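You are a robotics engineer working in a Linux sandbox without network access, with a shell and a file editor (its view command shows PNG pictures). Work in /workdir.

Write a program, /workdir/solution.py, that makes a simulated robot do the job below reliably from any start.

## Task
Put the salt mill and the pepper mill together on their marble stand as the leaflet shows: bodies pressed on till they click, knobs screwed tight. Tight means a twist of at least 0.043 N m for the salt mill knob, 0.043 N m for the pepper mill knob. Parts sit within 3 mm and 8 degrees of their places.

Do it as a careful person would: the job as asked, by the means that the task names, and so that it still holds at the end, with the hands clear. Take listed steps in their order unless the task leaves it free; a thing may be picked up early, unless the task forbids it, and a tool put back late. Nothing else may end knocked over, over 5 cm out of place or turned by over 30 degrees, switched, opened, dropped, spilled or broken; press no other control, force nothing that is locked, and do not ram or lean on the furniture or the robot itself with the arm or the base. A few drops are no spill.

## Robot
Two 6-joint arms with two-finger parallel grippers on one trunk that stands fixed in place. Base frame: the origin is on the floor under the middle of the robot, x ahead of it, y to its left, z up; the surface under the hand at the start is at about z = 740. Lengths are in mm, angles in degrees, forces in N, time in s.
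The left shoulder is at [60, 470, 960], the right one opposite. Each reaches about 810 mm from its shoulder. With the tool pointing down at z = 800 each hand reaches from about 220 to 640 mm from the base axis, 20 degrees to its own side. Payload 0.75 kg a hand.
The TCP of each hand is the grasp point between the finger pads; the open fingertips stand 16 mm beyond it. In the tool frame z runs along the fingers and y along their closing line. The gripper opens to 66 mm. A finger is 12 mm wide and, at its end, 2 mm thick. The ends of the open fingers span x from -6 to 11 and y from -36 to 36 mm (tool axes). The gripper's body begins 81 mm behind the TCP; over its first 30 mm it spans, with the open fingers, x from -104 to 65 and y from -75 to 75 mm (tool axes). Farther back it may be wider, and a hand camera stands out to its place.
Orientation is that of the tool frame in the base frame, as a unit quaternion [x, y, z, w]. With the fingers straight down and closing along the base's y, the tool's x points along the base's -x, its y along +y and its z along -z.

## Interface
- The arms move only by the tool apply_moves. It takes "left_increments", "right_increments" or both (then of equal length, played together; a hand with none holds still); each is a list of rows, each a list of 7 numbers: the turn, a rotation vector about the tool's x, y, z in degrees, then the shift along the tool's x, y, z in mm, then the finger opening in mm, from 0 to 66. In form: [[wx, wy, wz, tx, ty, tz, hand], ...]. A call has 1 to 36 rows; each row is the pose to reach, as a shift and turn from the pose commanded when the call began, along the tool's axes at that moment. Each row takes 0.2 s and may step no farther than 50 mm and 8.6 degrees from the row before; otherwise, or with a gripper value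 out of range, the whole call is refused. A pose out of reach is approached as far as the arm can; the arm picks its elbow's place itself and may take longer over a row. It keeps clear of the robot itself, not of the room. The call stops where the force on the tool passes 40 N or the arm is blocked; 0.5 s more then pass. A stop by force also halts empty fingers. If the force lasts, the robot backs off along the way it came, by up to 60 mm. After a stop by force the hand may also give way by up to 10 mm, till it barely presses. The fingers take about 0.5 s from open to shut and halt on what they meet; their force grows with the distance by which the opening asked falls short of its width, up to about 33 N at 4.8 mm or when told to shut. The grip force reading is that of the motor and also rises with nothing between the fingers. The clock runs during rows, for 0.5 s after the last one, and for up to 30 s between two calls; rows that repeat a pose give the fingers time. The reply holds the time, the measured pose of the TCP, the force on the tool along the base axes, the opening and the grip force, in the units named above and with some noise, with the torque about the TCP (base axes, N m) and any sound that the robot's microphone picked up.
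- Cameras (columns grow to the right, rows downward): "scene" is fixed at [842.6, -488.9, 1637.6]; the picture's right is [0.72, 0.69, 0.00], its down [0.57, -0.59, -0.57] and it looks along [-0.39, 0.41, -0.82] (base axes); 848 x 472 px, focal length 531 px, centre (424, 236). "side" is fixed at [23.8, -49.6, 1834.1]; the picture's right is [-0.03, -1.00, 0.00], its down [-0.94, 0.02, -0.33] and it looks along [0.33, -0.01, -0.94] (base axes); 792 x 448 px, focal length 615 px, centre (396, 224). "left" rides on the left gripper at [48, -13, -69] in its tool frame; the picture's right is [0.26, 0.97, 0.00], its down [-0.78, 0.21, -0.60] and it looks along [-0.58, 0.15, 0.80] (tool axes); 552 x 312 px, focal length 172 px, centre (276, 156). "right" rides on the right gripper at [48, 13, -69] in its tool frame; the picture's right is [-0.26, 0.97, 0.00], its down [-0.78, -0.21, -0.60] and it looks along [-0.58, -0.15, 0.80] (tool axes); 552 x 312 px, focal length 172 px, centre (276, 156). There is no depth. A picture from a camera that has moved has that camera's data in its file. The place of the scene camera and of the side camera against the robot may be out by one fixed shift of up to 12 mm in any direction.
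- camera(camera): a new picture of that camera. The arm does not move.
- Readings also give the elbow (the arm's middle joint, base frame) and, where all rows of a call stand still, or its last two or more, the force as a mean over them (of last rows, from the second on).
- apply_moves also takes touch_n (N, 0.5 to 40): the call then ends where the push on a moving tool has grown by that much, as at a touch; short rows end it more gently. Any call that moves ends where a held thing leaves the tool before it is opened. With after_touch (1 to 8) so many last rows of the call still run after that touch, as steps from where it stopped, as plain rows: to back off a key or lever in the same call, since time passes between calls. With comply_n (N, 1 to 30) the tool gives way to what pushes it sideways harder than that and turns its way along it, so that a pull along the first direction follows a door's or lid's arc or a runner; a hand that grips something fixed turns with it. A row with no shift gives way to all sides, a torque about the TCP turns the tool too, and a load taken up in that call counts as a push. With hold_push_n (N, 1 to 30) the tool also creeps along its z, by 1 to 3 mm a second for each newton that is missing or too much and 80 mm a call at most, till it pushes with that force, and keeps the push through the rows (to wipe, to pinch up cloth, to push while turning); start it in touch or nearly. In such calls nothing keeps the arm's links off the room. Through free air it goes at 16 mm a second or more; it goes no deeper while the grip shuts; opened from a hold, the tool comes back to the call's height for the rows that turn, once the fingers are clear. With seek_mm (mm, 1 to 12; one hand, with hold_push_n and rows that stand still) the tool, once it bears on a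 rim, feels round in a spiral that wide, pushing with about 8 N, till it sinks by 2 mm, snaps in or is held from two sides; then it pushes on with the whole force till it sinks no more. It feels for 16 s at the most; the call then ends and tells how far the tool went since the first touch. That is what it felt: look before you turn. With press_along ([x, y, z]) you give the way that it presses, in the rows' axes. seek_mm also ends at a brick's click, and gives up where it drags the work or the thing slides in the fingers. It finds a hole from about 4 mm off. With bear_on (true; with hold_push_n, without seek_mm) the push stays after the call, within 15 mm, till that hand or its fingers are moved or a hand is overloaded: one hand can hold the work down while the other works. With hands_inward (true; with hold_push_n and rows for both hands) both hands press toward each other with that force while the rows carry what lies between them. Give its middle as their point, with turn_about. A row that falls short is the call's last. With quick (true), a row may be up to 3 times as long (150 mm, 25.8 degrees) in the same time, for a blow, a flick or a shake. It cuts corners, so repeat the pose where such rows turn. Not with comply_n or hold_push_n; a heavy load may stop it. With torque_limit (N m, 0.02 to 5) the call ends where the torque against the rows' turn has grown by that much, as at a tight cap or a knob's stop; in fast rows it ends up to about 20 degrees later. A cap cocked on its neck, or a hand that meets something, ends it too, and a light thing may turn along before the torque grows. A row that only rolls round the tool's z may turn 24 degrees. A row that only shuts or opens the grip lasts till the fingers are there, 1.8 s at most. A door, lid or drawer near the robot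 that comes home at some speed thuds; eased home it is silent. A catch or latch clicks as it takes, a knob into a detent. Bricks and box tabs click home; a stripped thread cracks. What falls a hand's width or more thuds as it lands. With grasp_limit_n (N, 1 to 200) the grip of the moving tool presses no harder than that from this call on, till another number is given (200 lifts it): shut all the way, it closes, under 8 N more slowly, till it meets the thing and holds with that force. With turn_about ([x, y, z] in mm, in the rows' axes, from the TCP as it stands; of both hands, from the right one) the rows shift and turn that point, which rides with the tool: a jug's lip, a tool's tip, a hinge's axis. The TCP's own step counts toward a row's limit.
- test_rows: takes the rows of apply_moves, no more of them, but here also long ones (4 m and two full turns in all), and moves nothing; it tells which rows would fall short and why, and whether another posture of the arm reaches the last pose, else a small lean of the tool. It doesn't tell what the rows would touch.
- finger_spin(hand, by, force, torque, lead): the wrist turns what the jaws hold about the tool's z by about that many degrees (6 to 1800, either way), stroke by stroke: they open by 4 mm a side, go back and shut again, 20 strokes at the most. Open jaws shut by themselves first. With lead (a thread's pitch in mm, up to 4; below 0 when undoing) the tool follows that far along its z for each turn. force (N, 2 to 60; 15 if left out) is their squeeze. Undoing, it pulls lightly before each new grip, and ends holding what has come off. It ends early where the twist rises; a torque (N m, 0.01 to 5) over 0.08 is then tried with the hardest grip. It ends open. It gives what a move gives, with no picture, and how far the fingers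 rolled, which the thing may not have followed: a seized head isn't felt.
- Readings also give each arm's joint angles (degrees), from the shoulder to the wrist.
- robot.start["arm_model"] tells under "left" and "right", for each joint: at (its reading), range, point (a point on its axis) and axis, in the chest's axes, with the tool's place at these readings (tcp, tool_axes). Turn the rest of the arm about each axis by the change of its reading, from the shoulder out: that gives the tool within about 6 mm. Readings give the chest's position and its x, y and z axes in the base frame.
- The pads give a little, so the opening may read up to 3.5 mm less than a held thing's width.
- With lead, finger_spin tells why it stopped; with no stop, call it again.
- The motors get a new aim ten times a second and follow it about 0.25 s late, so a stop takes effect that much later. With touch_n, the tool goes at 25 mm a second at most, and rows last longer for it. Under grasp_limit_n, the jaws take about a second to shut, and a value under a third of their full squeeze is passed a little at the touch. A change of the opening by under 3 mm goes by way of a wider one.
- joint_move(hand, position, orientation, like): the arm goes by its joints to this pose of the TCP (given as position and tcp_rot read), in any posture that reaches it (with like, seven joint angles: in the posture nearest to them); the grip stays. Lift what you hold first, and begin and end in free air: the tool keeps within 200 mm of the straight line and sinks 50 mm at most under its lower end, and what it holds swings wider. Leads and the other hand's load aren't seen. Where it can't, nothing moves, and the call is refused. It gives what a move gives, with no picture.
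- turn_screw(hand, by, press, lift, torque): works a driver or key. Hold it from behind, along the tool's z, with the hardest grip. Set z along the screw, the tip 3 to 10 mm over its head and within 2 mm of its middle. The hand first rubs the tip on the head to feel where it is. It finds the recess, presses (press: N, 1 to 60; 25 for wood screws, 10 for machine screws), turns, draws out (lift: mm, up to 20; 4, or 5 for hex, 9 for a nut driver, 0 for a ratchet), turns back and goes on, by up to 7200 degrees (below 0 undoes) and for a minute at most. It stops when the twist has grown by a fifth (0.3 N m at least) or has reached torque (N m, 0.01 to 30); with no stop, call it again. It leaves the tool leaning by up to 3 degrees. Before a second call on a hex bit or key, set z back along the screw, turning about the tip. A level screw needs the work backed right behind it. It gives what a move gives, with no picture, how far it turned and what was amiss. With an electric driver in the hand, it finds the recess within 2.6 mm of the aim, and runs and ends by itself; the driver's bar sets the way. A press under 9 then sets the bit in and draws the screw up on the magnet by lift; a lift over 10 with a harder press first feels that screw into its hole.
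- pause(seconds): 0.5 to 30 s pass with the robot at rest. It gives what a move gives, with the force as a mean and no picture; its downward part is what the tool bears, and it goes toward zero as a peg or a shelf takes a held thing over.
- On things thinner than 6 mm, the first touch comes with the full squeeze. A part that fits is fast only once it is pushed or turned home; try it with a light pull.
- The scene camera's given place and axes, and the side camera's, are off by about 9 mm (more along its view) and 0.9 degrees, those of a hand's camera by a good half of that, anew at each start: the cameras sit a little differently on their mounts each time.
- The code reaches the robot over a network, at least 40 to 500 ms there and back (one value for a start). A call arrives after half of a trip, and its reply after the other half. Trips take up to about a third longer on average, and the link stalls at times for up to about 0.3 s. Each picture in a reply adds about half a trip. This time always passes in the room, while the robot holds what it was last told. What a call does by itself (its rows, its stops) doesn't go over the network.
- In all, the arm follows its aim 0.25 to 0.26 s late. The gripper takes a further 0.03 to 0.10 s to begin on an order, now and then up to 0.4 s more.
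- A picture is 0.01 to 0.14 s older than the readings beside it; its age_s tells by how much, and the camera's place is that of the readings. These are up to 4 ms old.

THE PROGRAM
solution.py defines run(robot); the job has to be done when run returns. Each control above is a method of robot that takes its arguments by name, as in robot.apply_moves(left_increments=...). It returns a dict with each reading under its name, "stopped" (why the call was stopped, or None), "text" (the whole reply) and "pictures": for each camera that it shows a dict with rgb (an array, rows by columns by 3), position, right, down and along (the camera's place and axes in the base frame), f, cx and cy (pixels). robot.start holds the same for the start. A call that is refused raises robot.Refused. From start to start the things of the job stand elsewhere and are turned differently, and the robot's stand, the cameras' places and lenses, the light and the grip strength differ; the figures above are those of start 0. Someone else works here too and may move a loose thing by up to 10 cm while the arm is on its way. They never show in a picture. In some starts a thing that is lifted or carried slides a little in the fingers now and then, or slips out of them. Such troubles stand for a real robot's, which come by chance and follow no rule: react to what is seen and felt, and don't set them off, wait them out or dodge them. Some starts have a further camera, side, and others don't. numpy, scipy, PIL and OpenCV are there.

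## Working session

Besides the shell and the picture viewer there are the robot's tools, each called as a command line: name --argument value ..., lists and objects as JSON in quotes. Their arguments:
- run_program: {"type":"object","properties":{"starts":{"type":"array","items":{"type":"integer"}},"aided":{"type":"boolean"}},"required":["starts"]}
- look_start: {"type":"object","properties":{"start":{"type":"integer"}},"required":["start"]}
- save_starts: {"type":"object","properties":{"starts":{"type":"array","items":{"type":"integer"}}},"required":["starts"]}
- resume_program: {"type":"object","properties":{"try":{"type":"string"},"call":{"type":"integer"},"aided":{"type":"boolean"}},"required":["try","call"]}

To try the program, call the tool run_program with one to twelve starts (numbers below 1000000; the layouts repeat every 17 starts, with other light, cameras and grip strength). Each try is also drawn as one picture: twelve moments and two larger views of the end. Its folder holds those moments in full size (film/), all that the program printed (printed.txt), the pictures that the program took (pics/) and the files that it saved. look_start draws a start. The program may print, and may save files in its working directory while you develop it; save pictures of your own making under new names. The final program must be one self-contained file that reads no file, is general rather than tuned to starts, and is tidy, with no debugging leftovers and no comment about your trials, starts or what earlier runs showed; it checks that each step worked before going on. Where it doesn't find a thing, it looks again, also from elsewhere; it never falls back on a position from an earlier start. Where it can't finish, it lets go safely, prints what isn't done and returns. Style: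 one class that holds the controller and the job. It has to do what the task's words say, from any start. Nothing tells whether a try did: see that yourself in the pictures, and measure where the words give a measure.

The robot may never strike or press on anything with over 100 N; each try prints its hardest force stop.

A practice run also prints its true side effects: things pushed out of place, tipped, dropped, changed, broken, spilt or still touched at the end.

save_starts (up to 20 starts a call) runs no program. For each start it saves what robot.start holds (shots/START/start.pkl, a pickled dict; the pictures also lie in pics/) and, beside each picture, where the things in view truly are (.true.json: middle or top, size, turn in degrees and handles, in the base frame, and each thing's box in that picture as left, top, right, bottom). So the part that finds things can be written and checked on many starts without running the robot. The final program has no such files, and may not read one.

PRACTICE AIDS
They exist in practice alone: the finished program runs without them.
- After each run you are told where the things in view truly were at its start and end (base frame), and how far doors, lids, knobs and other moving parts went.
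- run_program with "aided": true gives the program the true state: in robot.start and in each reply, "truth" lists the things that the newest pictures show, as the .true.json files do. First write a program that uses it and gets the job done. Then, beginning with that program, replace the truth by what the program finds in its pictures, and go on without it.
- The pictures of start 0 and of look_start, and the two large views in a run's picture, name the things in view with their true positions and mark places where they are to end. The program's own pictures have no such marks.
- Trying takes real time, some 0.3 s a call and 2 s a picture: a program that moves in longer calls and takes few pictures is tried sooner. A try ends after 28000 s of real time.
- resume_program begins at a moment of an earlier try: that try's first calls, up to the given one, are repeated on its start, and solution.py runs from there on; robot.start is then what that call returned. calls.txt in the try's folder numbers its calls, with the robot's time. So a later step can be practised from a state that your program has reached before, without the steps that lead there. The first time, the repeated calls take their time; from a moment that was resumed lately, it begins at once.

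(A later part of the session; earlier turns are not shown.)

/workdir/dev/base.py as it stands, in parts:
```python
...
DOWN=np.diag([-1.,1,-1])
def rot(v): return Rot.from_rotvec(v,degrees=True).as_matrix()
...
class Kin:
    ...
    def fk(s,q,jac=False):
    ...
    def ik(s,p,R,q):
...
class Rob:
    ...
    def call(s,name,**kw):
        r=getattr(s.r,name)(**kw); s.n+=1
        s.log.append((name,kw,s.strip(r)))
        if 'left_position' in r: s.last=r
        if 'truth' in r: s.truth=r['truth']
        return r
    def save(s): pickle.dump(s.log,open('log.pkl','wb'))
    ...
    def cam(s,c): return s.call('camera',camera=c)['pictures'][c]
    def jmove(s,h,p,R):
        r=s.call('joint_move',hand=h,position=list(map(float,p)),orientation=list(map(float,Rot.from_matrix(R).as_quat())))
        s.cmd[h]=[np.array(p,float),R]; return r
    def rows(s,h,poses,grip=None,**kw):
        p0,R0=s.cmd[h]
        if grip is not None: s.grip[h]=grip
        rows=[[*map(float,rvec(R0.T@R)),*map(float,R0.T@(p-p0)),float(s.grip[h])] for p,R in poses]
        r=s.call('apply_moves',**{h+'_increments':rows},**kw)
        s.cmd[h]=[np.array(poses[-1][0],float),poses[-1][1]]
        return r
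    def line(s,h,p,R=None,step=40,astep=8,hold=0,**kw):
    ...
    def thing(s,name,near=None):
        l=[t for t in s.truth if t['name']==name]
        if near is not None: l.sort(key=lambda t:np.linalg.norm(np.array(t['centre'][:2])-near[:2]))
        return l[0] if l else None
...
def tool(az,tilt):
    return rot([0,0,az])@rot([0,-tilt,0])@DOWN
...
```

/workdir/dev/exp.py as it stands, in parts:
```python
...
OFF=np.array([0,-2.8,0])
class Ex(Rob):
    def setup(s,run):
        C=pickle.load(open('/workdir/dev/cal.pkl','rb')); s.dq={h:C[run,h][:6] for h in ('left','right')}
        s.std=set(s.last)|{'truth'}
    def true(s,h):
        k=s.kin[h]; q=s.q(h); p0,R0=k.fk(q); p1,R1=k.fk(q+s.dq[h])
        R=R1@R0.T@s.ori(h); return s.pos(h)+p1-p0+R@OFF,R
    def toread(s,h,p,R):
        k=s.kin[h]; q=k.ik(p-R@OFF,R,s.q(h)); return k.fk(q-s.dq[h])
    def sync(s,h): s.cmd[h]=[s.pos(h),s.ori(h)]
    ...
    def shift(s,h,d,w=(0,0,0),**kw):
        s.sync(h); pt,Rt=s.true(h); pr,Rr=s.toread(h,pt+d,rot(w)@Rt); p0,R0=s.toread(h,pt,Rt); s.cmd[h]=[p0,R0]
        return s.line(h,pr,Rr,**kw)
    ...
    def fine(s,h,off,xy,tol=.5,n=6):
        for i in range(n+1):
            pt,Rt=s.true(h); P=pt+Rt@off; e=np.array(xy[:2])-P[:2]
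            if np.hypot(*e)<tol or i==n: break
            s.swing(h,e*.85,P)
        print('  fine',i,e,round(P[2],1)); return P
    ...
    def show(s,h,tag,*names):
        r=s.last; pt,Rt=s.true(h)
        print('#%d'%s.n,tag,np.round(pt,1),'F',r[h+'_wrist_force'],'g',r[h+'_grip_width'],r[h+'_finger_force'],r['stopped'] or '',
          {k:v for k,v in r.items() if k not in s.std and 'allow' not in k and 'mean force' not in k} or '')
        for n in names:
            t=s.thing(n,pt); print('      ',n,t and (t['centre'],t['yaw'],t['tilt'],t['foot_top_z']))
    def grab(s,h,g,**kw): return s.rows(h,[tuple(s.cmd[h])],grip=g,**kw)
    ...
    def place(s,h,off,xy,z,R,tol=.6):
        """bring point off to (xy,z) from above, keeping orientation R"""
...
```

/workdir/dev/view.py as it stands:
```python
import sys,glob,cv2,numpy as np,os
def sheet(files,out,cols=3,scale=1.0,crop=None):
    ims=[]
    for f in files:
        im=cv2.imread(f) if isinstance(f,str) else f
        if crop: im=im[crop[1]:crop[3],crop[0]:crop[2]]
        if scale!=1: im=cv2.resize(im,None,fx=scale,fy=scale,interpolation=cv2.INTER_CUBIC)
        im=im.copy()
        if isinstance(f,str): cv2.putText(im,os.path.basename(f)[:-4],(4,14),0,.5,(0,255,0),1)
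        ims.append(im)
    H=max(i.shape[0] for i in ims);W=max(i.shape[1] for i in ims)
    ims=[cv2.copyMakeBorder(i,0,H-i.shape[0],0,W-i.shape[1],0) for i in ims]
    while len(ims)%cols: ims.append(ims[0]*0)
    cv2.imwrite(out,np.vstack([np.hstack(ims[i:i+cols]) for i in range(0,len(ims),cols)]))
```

resume_program --try "023_start0" --call 453 --aided true

```text
start 0: the program ran to its end; ended at 764 s after 53 calls; force stops 0; side effects: none; picture: runs/024_start0/film.png
truly, at the start (base frame, mm): marble mill stand middle [482.0, -81.0, 751.0], turned 13.0 degrees; salt mill foot middle [362.0, 270.0, 761.0], turned 146.0 degrees; salt mill shaft middle [536.0, 223.0, 831.0], turned -90.0 degrees; salt burr ring middle [330.0, 41.0, 749.0], turned 53.0 degrees; mill spring middle [417.0, 208.0, 763.0], turned -153.0 degrees; mill bush middle [499.0, 65.0, 748.0], turned -45.0 degrees; salt mill top middle [410.0, 405.0, 757.0], turned -112.0 degrees; pepper mill foot middle [325.0, -133.0, 749.0], turned -13.0 degrees; pepper mill shaft middle [536.0, -313.0, 831.0], turned -90.0 degrees; pepper burr ring middle [357.0, -275.0, 761.0], turned 36.0 degrees; mill spring middle [533.0, -465.0, 751.0], turned -47.0 degrees; mill bush middle [451.0, -399.0, 760.0], turned 152.0 degrees; pepper mill top middle [561.0, -228.0, 769.0], turned -18.0 degrees; salt mill body middle [575.0, 394.0, 790.0], turned -20.0 degrees; salt mill knob middle [474.0, 193.0, 762.0], turned 158.0 degrees; pepper mill body middle [456.0, -493.0, 790.0], turned -56.0 degrees
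truly, at the end (base frame, mm): marble mill stand middle [483.0, -81.0, 751.0], turned 12.0 degrees; salt mill foot middle [362.0, 270.0, 761.0], turned 146.0 degrees; salt mill shaft middle [536.0, 223.0, 831.0], turned -90.0 degrees; salt burr ring middle [330.0, 41.0, 749.0], turned 53.0 degrees; mill spring middle [417.0, 208.0, 763.0], turned -153.0 degrees; mill bush middle [499.0, 65.0, 748.0], turned -45.0 degrees; salt mill top middle [410.0, 405.0, 757.0], turned -112.0 degrees; pepper mill foot middle [532.0, -64.0, 767.0], turned -26.0 degrees; pepper mill top middle [532.0, -64.0, 888.0], turned 113.0 degrees; salt mill body middle [575.0, 394.0, 790.0], turned -20.0 degrees; salt mill knob middle [474.0, 193.0, 762.0], turned 158.0 degrees; pepper mill body middle [532.0, -64.0, 820.0], turned -21.0 degrees; pepper mill knob middle [532.0, -64.0, 915.0], turned 140.0 degrees; mill leaflet middle [719.0, -69.0, 873.0], turned -91.0 degrees; prep board middle [454.0, 223.0, 751.0], turned -90.0 degrees; prep board middle [433.0, -311.0, 751.0], turned -96.0 degrees
start [  1.1  -0.4 913.3] k [533.0, -64.0, 915.0] 94.0 0 s -54.0 b -19.0 Mz 0.05 5.1  
t0 [ -1.7  -0.  916.8] k [534.0, -61.0, 917.0] 9.0 1 s -89.0 b -20.0 Mz 0.0 0.1  
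  back [ -1.4   0.6 918.8] k [532.0, -64.0, 915.0] 14.0 0 s -88.0 b -20.0 Mz -0.12 -4.4  
t1 [ -0.7  -0.4 918.7] k [533.0, -61.0, 915.0] -76.0 1 s -112.0 b -20.0 Mz 0.07 -0.3  
t2 [ -1.8  -0.7 917.2] k [533.0, -62.0, 917.0] -162.0 1 s 172.0 b -20.0 Mz 0.08 0.0  
t3 [ -2.4  -0.1 917.4] k [534.0, -61.0, 916.0] 116.0 1 s 92.0 b -21.0 Mz 0.02 0.3  
t4 [ -1.4   0.3 919.2] k [533.0, -61.0, 915.0] 29.0 1 s 5.0 b -20.0 Mz 0.09 -0.4  
  back [ -1.3  -0.7 918. ] k [532.0, -64.0, 915.0] 30.0 0 s 3.0 b -20.0 Mz -0.1 -4.5  
t5 [ -1.9  -0.4 918.9] k [532.0, -61.0, 915.0] -59.0 1 s -83.0 b -21.0 Mz 0.08 0.0  
t6 [ -1.6  -0.2 919.1] k [534.0, -61.0, 915.0] -147.0 1 s -170.0 b -21.0 Mz 0.07 0.7  
t7 [ -1.3  -0.2 920. ] k [534.0, -61.0, 915.0] 126.0 1 s 102.0 b -22.0 Mz 0.06 -0.3  
t8 [ -1.5  -0.3 919.7] k [533.0, -61.0, 915.0] 39.0 1 s 16.0 b -22.0 Mz 0.03 -0.6  
  back [ -0.9  -1.2 918.9] k [532.0, -64.0, 915.0] 41.0 0 s 13.0 b -21.0 Mz -0.11 -3.6  
t9 [ -2.3   0.5 918.4] k [533.0, -60.0, 916.0] -48.0 1 s -71.0 b -22.0 Mz 0.03 -0.2  
t10 [ -1.5   0.3 919.7] k [534.0, -61.0, 915.0] -134.0 1 s -157.0 b -22.0 Mz 0.07 0.0  
t11 [ -2.    0.  919.1] k [533.0, -61.0, 915.0] 139.0 1 s 116.0 b -22.0 Mz 0.04 0.0
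```

```bash
cd /workdir
cat > solution.py <<'EOF'
import sys; sys.path.insert(0,'/workdir/dev')
from base import *
def run(robot):
    b=Rob(robot); h='right'
    b.jmove('left',[200,600,1080],DOWN)
    p=robot.start['pictures']['side']; v=np.array(p['along']); c=np.array(p['position'])+v*680
    z=np.array([0,1.,0]); z-=v*(z@v); z/=np.linalg.norm(z)
    R0=np.c_[v,np.cross(z,v),z]
    for a in (0,90,170):
        R=R0@rot([0,0,a]); b.jmove(h,c+R[:,2]*80,R)
        for g in (66,16):
            b.rows(h,[tuple(b.cmd[h])],grip=g); b.cam('side')
    R=np.c_[z,np.cross(-v,z),-v]; b.jmove(h,c+R[:,2]*80,R)
    for g in (66,16):
        b.rows(h,[tuple(b.cmd[h])],grip=g); b.cam('side')
    b.save()
EOF
```

```text
(no output)
```

run_program --starts '[0]'

```text
start 0: the program crashed; ended at 20 s after 17 calls; force stops 0; side effects: none; picture: runs/025_start0/film.png
truly, at the start (base frame, mm): marble mill stand middle [482.0, -81.0, 751.0], turned 13.0 degrees; salt mill foot middle [362.0, 270.0, 761.0], turned 146.0 degrees; salt mill shaft middle [536.0, 223.0, 831.0], turned -90.0 degrees; salt burr ring middle [330.0, 41.0, 749.0], turned 53.0 degrees; mill spring middle [417.0, 208.0, 763.0], turned -153.0 degrees; mill bush middle [499.0, 65.0, 748.0], turned -45.0 degrees; salt mill top middle [410.0, 405.0, 757.0], turned -112.0 degrees; pepper mill foot middle [325.0, -133.0, 749.0], turned -13.0 degrees; pepper mill shaft middle [536.0, -313.0, 831.0], turned -90.0 degrees; pepper burr ring middle [357.0, -275.0, 761.0], turned 36.0 degrees; mill spring middle [533.0, -465.0, 751.0], turned -47.0 degrees; mill bush middle [451.0, -399.0, 760.0], turned 152.0 degrees; pepper mill top middle [561.0, -228.0, 769.0], turned -18.0 degrees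; salt mill body middle [575.0, 394.0, 790.0], turned -20.0 degrees; salt mill knob middle [474.0, 193.0, 762.0], turned 158.0 degrees; pepper mill body middle [456.0, -493.0, 790.0], turned -56.0 degrees
truly, at the end (base frame, mm): marble mill stand middle [482.0, -81.0, 751.0], turned 13.0 degrees; salt mill foot middle [362.0, 270.0, 761.0], turned 146.0 degrees; salt mill shaft middle [536.0, 223.0, 831.0], turned -90.0 degrees; salt burr ring middle [330.0, 41.0, 749.0], turned 53.0 degrees; mill spring middle [417.0, 208.0, 763.0], turned -153.0 degrees; mill bush middle [499.0, 65.0, 748.0], turned -45.0 degrees; salt mill top middle [410.0, 405.0, 757.0], turned -112.0 degrees; pepper mill foot middle [325.0, -133.0, 749.0], turned -13.0 degrees; pepper mill shaft middle [536.0, -313.0, 831.0], turned -90.0 degrees; pepper burr ring middle [357.0, -275.0, 761.0], turned 36.0 degrees; mill spring middle [533.0, -465.0, 751.0], turned -47.0 degrees; mill bush middle [451.0, -399.0, 760.0], turned 152.0 degrees; pepper mill top middle [561.0, -228.0, 769.0], turned -18.0 degrees; salt mill body middle [575.0, 394.0, 790.0], turned -20.0 degrees; salt mill knob middle [474.0, 193.0, 762.0], turned 158.0 degrees; pepper mill body middle [456.0, -493.0, 790.0], turned -56.0 degrees
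Traceback (most recent call last):
  File "solution.py", line 13, in run
    R=np.c_[z,np.cross(-v,z),-v]; b.jmove(h,c+R[:,2]*80,R)
                                  ~~~~~~~^^^^^^^^^^^^^^^^^
  File "/workdir/dev/base.py", line 61, in jmove
    r=s.call('joint_move',hand=h,position=list(map(float,p)),orientation=list(map(float,Rot.from_matrix(R).as_quat())))
  File "/workdir/dev/base.py", line 50, in call
    r=getattr(s.r,name)(**kw); s.n+=1
Refused: it found no way there; nothing moved
```

```bash
cd /workdir; python3 -c "
import sys; sys.path.insert(0,'dev')
from view import *
f=sorted(glob.glob('runs/025_start0/pics/*side.png'))[1:]
ims=[]
for x in f:
    im=(255*(cv2.imread(x)/255.)**.5).astype('uint8')[104:344,276:556].copy()
    im=cv2.resize(im,None,fx=2.3,fy=2.3,interpolation=cv2.INTER_CUBIC)
    s=615.4/680*2.3
    for k in range(-120,181,20):
        u=int(120*2.3+k*s); cv2.line(im,(u,0),(u,8),(0,255,0)); cv2.putText(im,str(-k-80),(u-12,20),0,.35,(0,255,0))
        cv2.line(im,(0,u),(8,u),(0,255,0)); cv2.putText(im,str(k),(10,u+4),0,.35,(0,255,0))
    ims.append(im)
sheet(ims[::2]+ims[1::2],'v/a.png',cols=3)"
```

```text
(no output)
```

View /workdir/v/a.png

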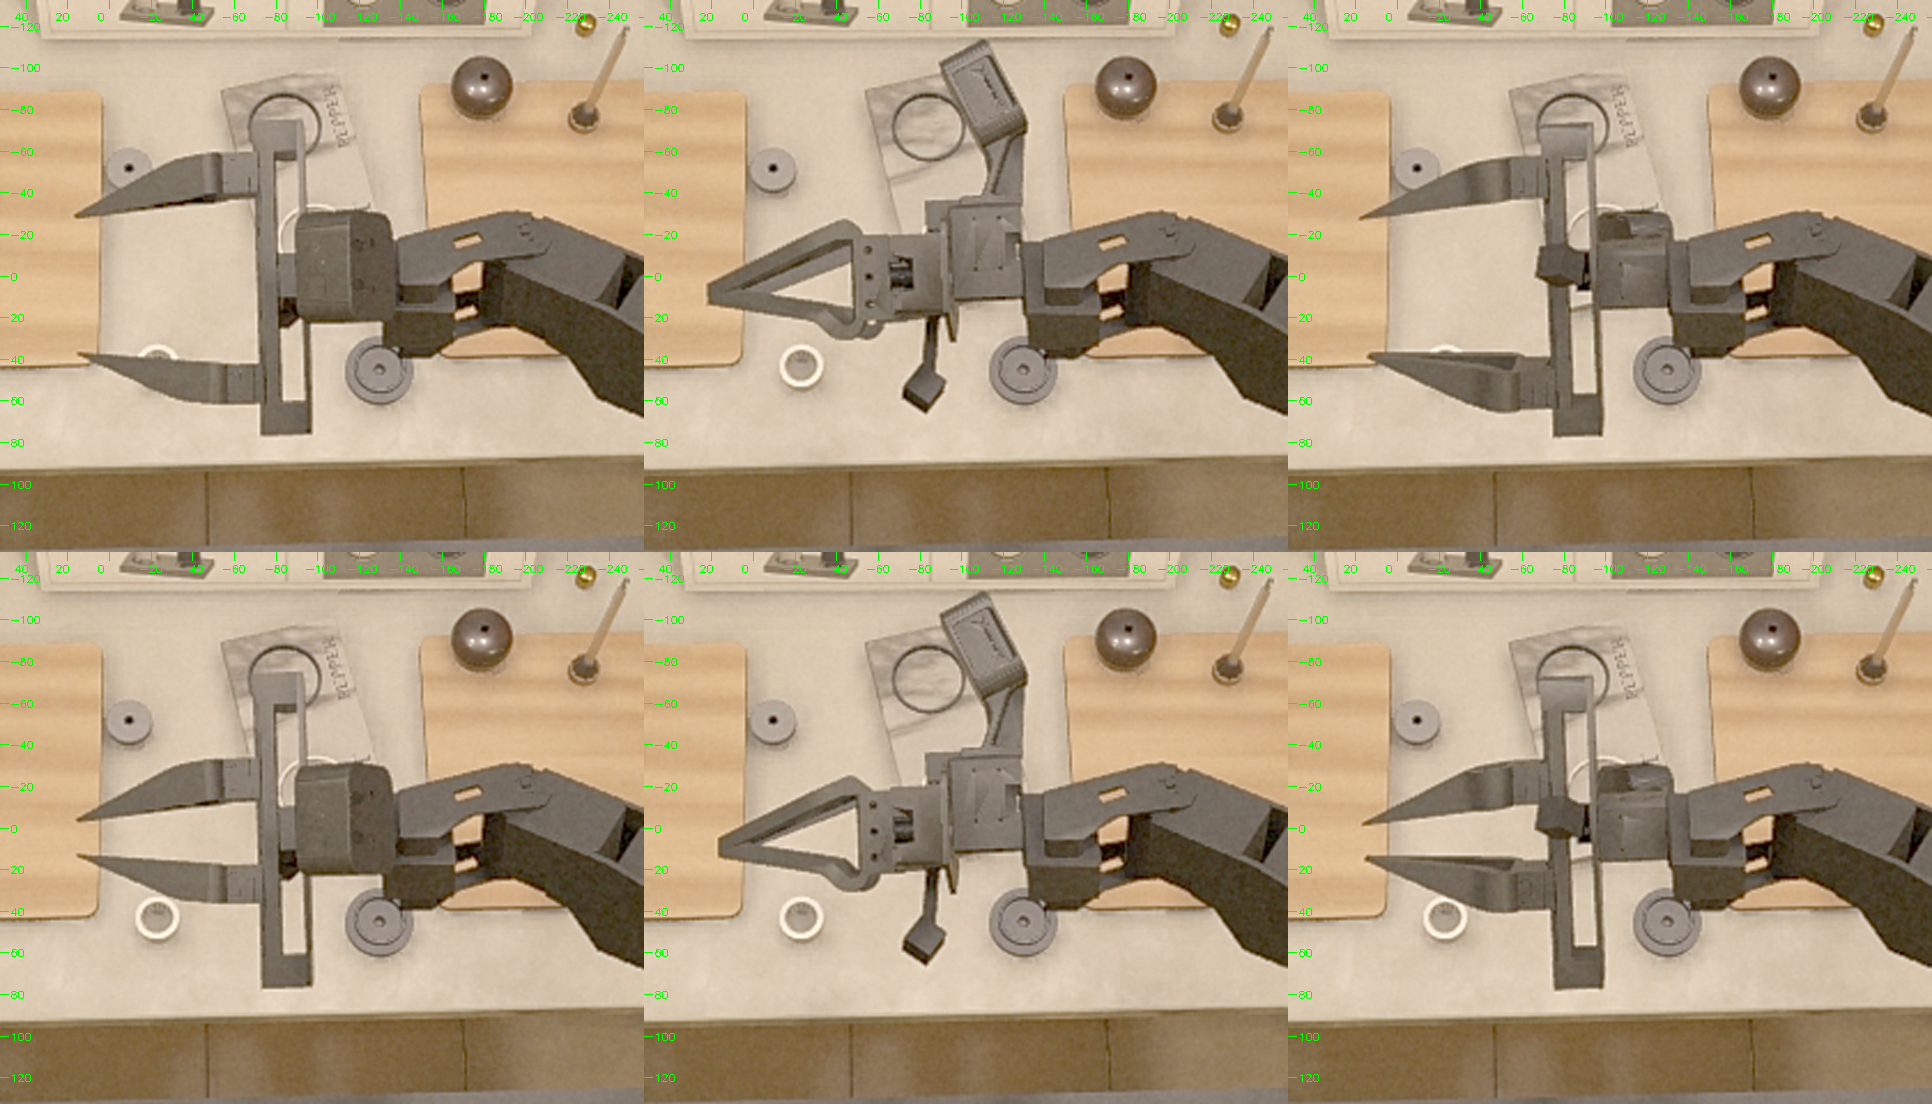

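```bash
cd /workdir
cat > solution.py <<'EOF'
import sys; sys.path.insert(0,'/workdir/dev')
from exp import *
import exp
def run(robot):
    b=Ex(robot); b.setup('007_start0'); h='right'; b.grip[h]=28; exp.OFF[:]=[0,-1,0]
    S='pepper mill top'; N='pepper mill knob'; B='pepper mill body'
    b.shift(h,[0,0,45],step=10)
    G=np.array([0,0,10.]); C=np.array([532,-64,0.])
    L='left'; R=tool(-55,90); k=b.kin[L]
    q=k.ik(C+[0,0,990]-R@[0,0,60],R,[48,30,70,0,-30,0]); print(q)
    pr,Rr=k.fk(q-b.dq[L])
    b.call('joint_move',hand=L,position=list(pr),orientation=list(Rot.from_matrix(Rr).as_quat()),like=list(np.insert(q,2,0)))
    print(b.q(L))
    b.place(L,G,C-R@[0,0,50],892,R,2); b.cam(L)
    b.shift(L,R@[0,0,50],step=8); b.fine(L,G,C,1); b.cam(L); b.grab(L,0,grasp_limit_n=20); b.show(L,'hold',S)
    def pose(az,z):
        R=tool(az,22); return b.toread(h,C+[0,0,z]-R@G,R)
    def st(tag):
        pt,Rt=b.true(h); k,s,o=b.thing(N),b.thing(S),b.thing(B); r=b.last
        print(tag,np.round(pt+Rt@G-C,1),'az %.1f'%np.degrees(np.arctan2(-Rt[0,1],Rt[1,1])),'k',k and (k['centre'][2],k['yaw']),'s',s and s['yaw'],'Mz',r[h+'_moment'][2],r['left_moment'][2],r.get('heard',''),(r['stopped'] or '')[:150])
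    bias=np.array([1.5,1.3,6]); z=921
    p,R=pose(65,z+40); b.jmove(h,p+bias,R); p,R=pose(65,z); b.line(h,p+bias,R,step=8); st('start'); b.cam(L); b.cam('scene')
    for i,(f,tq) in enumerate([(15,.03),(15,.03),(15,.05),(15,.05),(15,.07),(15,.1),(3,None),(5,None),(8,None),(12,None),(20,.2),(33,None),(33,None)]):
        b.grab(h,0,grasp_limit_n=f); st('  grip')
        r=b.rows(h,[(p+bias,R) for p,R in (pose(a,z) for a in np.linspace(65,15,21)[1:])],**({'torque_limit':tq} if tq else {})); st('t%d %s %s'%(i,f,tq))
        if r['stopped']: b.sync(h)
        b.grab(h,28); b.sync(h)
        p,R=pose(65,z); b.jmove(h,p+bias,R)
    b.save()
EOF
tail -1 runs/024_start0/calls.txt
```

```text
506 764.0 s camera
```

resume_program --try "024_start0" --call 506 --aided true

```text
start 0: the program ran to its end; ended at 902 s after 71 calls; force stops 0; side effects: pepper mill crown is still touched; picture: runs/026_start0/film.png
truly, at the start (base frame, mm): marble mill stand middle [482.0, -81.0, 751.0], turned 13.0 degrees; salt mill foot middle [362.0, 270.0, 761.0], turned 146.0 degrees; salt mill shaft middle [536.0, 223.0, 831.0], turned -90.0 degrees; salt burr ring middle [330.0, 41.0, 749.0], turned 53.0 degrees; mill spring middle [417.0, 208.0, 763.0], turned -153.0 degrees; mill bush middle [499.0, 65.0, 748.0], turned -45.0 degrees; salt mill top middle [410.0, 405.0, 757.0], turned -112.0 degrees; pepper mill foot middle [325.0, -133.0, 749.0], turned -13.0 degrees; pepper mill shaft middle [536.0, -313.0, 831.0], turned -90.0 degrees; pepper burr ring middle [357.0, -275.0, 761.0], turned 36.0 degrees; mill spring middle [533.0, -465.0, 751.0], turned -47.0 degrees; mill bush middle [451.0, -399.0, 760.0], turned 152.0 degrees; pepper mill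 top middle [561.0, -228.0, 769.0], turned -18.0 degrees; salt mill body middle [575.0, 394.0, 790.0], turned -20.0 degrees; salt mill knob middle [474.0, 193.0, 762.0], turned 158.0 degrees; pepper mill body middle [456.0, -493.0, 790.0], turned -56.0 degrees
truly, at the end (base frame, mm): marble mill stand middle [483.0, -81.0, 751.0], turned 12.0 degrees; salt mill foot middle [362.0, 270.0, 761.0], turned 146.0 degrees; salt mill shaft middle [536.0, 223.0, 831.0], turned -90.0 degrees; salt burr ring middle [330.0, 41.0, 749.0], turned 53.0 degrees; mill spring middle [417.0, 208.0, 763.0], turned -153.0 degrees; mill bush middle [499.0, 65.0, 748.0], turned -45.0 degrees; salt mill top middle [410.0, 405.0, 757.0], turned -112.0 degrees; pepper mill foot middle [533.0, -64.0, 767.0], turned -28.0 degrees; pepper mill top middle [534.0, -64.0, 888.0], turned 114.0 degrees; salt mill body middle [575.0, 394.0, 790.0], turned -20.0 degrees; salt mill knob middle [474.0, 193.0, 762.0], turned 158.0 degrees; pepper mill body middle [533.0, -63.0, 820.0], turned -23.0 degrees; pepper mill knob middle [534.0, -64.0, 915.0], turned 125.0 degrees; mill leaflet middle [719.0, -69.0, 873.0], turned -91.0 degrees; prep board middle [433.0, -311.0, 751.0], turned -96.0 degrees; prep board middle [454.0, 223.0, 751.0], turned -90.0 degrees
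amount asked; the commanded pose is now the measured one
  grip [ -1.3  -1.  915.8] az 65.0 k (915.0, 131.0) s 113.0 Mz 0.02 -0.02  
t1 15 0.03 [ -0.4   0.1 915.4] az 44.5 k (915.0, 122.0) s 114.0 Mz -0.02 0.0  stopped in row 11 (right hand): the torque grew by the amount asked; the commanded pose is now the measured one
  grip [ -0.4  -0.1 916.7] az 65.1 k (915.0, 124.0) s 114.0 Mz 0.09 0.0  
t2 15 0.05 [ -0.    0.8 915.4] az 36.3 k (915.0, 120.0) s 114.0 Mz 0.06 -0.04  stopped in row 13 (right hand): the torque grew by the amount asked; the commanded pose is now the measured one
  grip [ -0.2  -0.1 916.2] az 64.9 k (915.0, 123.0) s 114.0 Mz 0.09 -0.03  
t3 15 0.05 [  0.2   0.8 915.4] az 37.2 k (915.0, 120.0) s 114.0 Mz 0.0 0.01  stopped in row 13 (right hand): the torque grew by the amount asked; the commanded pose is now the measured one
  grip [ -0.3   0.  916.5] az 64.8 k (915.0, 123.0) s 114.0 Mz -0.03 0.01  
t4 15 0.07 [ -0.5   0.2 915.4] az 47.9 k (915.0, 123.0) s 113.0 Mz -0.01 0.04  stopped in row 9 (right hand): the torque grew by the amount asked; the commanded pose is now the measured one
  grip [ -0.    0.4 916.6] az 65.0 k (915.0, 124.0) s 114.0 Mz -0.03 -0.05  
t5 15 0.1 [ -0.1   0.6 915.4] az 35.2 k (915.0, 119.0) s 114.0 Mz 0.05 -0.03  stopped in row 13 (right hand): the torque grew by the amount asked; the commanded pose is now the measured one
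  grip [ -0.2   0.1 916.6] az 64.9 k (915.0, 124.0) s 113.0 Mz -0.04 -0.04  
t6 3 None [ -1.8  -0.4 915.6] az 15.3 k (915.0, 121.0) s 113.0 Mz 0.07 -0.05  
  grip [  0.5   0.8 915.2] az 64.8 k (915.0, 125.0) s 114.0 Mz -0.04 0.07 snap 
t7 5 None [ -1.8  -0.5 915.6] az 15.4 k (915.0, 120.0) s 114.0 Mz 0.13 -0.07  
  grip [  0.8   0.6 915.3] az 65.0 k (915.0, 125.0) s 114.0 Mz 0.09 0.0 snap 
t8 8 None [ -2.7  -0.1 915.3] az 15.7 k (915.0, 121.0) s 114.0 Mz 0.07 0.02  
  grip [ -0.1  -0.8 914.7] az 64.8 k (915.0, 126.0) s 114.0 Mz 0.02 0.01 snap 
t9 12 None [ -2.4   0.1 915.2] az 15.4 k (916.0, 120.0) s 114.0 Mz -0.02 -0.07  
  grip [  0.2  -0.4 914.9] az 65.0 k (915.0, 125.0) s 114.0 Mz -0.05 0.04  
t10 20 0.2 [ -3.2  -0.  915.6] az 15.9 k (916.0, 119.0) s 114.0 Mz 0.12 -0.08 snap 
  grip [  0.5   0.9 915.2] az 64.8 k (915.0, 124.0) s 114.0 Mz 0.07 -0.02 snap 
t11 33 None [ -2.1  -0.2 915.5] az 16.2 k (915.0, 114.0) s 113.0 Mz 0.2 -0.11  
  grip [  0.2   0.5 915.2] az 65.1 k (915.0, 125.0) s 114.0 Mz 0.07 0.01 snap 
t12 33 None [ -2.9  -0.8 915.4] az 16.1 k (915.0, 115.0) s 114.0 Mz 0.22 -0.14 pop
```

```bash
cd /workdir; ls; ls dev runs; wc -l dev/*.py
```

```text
dev
leaf.py
pics
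runs
shots
solution.py
start0
tab.py
v
dev:
__pycache__
ba.pkl
ba.py
base.py
cal.pkl
crops.py
crops2.py
data.py
em.py
exp.py
kid.py
lay.py
ov.py
pnp.py
sid.py
tr.py
view.py
vis0.py

runs:
002_start9
003_start0
004_start0
005_start0
006_start0
007_start0
007_start10
007_start11
007_start3
008_start0
009_start0
010_start0
011_start0
012_start0
013_start0
014_start0
015_start0
016_start0
017_start0
018_start0
019_start0
020_start0
021_start0
022_start0
023_start0
024_start0
025_start0
026_start0
   63 dev/ba.py
   99 dev/base.py
   20 dev/crops.py
   22 dev/crops2.py
   14 dev/data.py
   44 dev/em.py
  121 dev/exp.py
   21 dev/kid.py
   16 dev/lay.py
   20 dev/ov.py
   64 dev/pnp.py
    8 dev/sid.py
    5 dev/tr.py
   14 dev/view.py
  112 dev/vis0.py
  643 total
```

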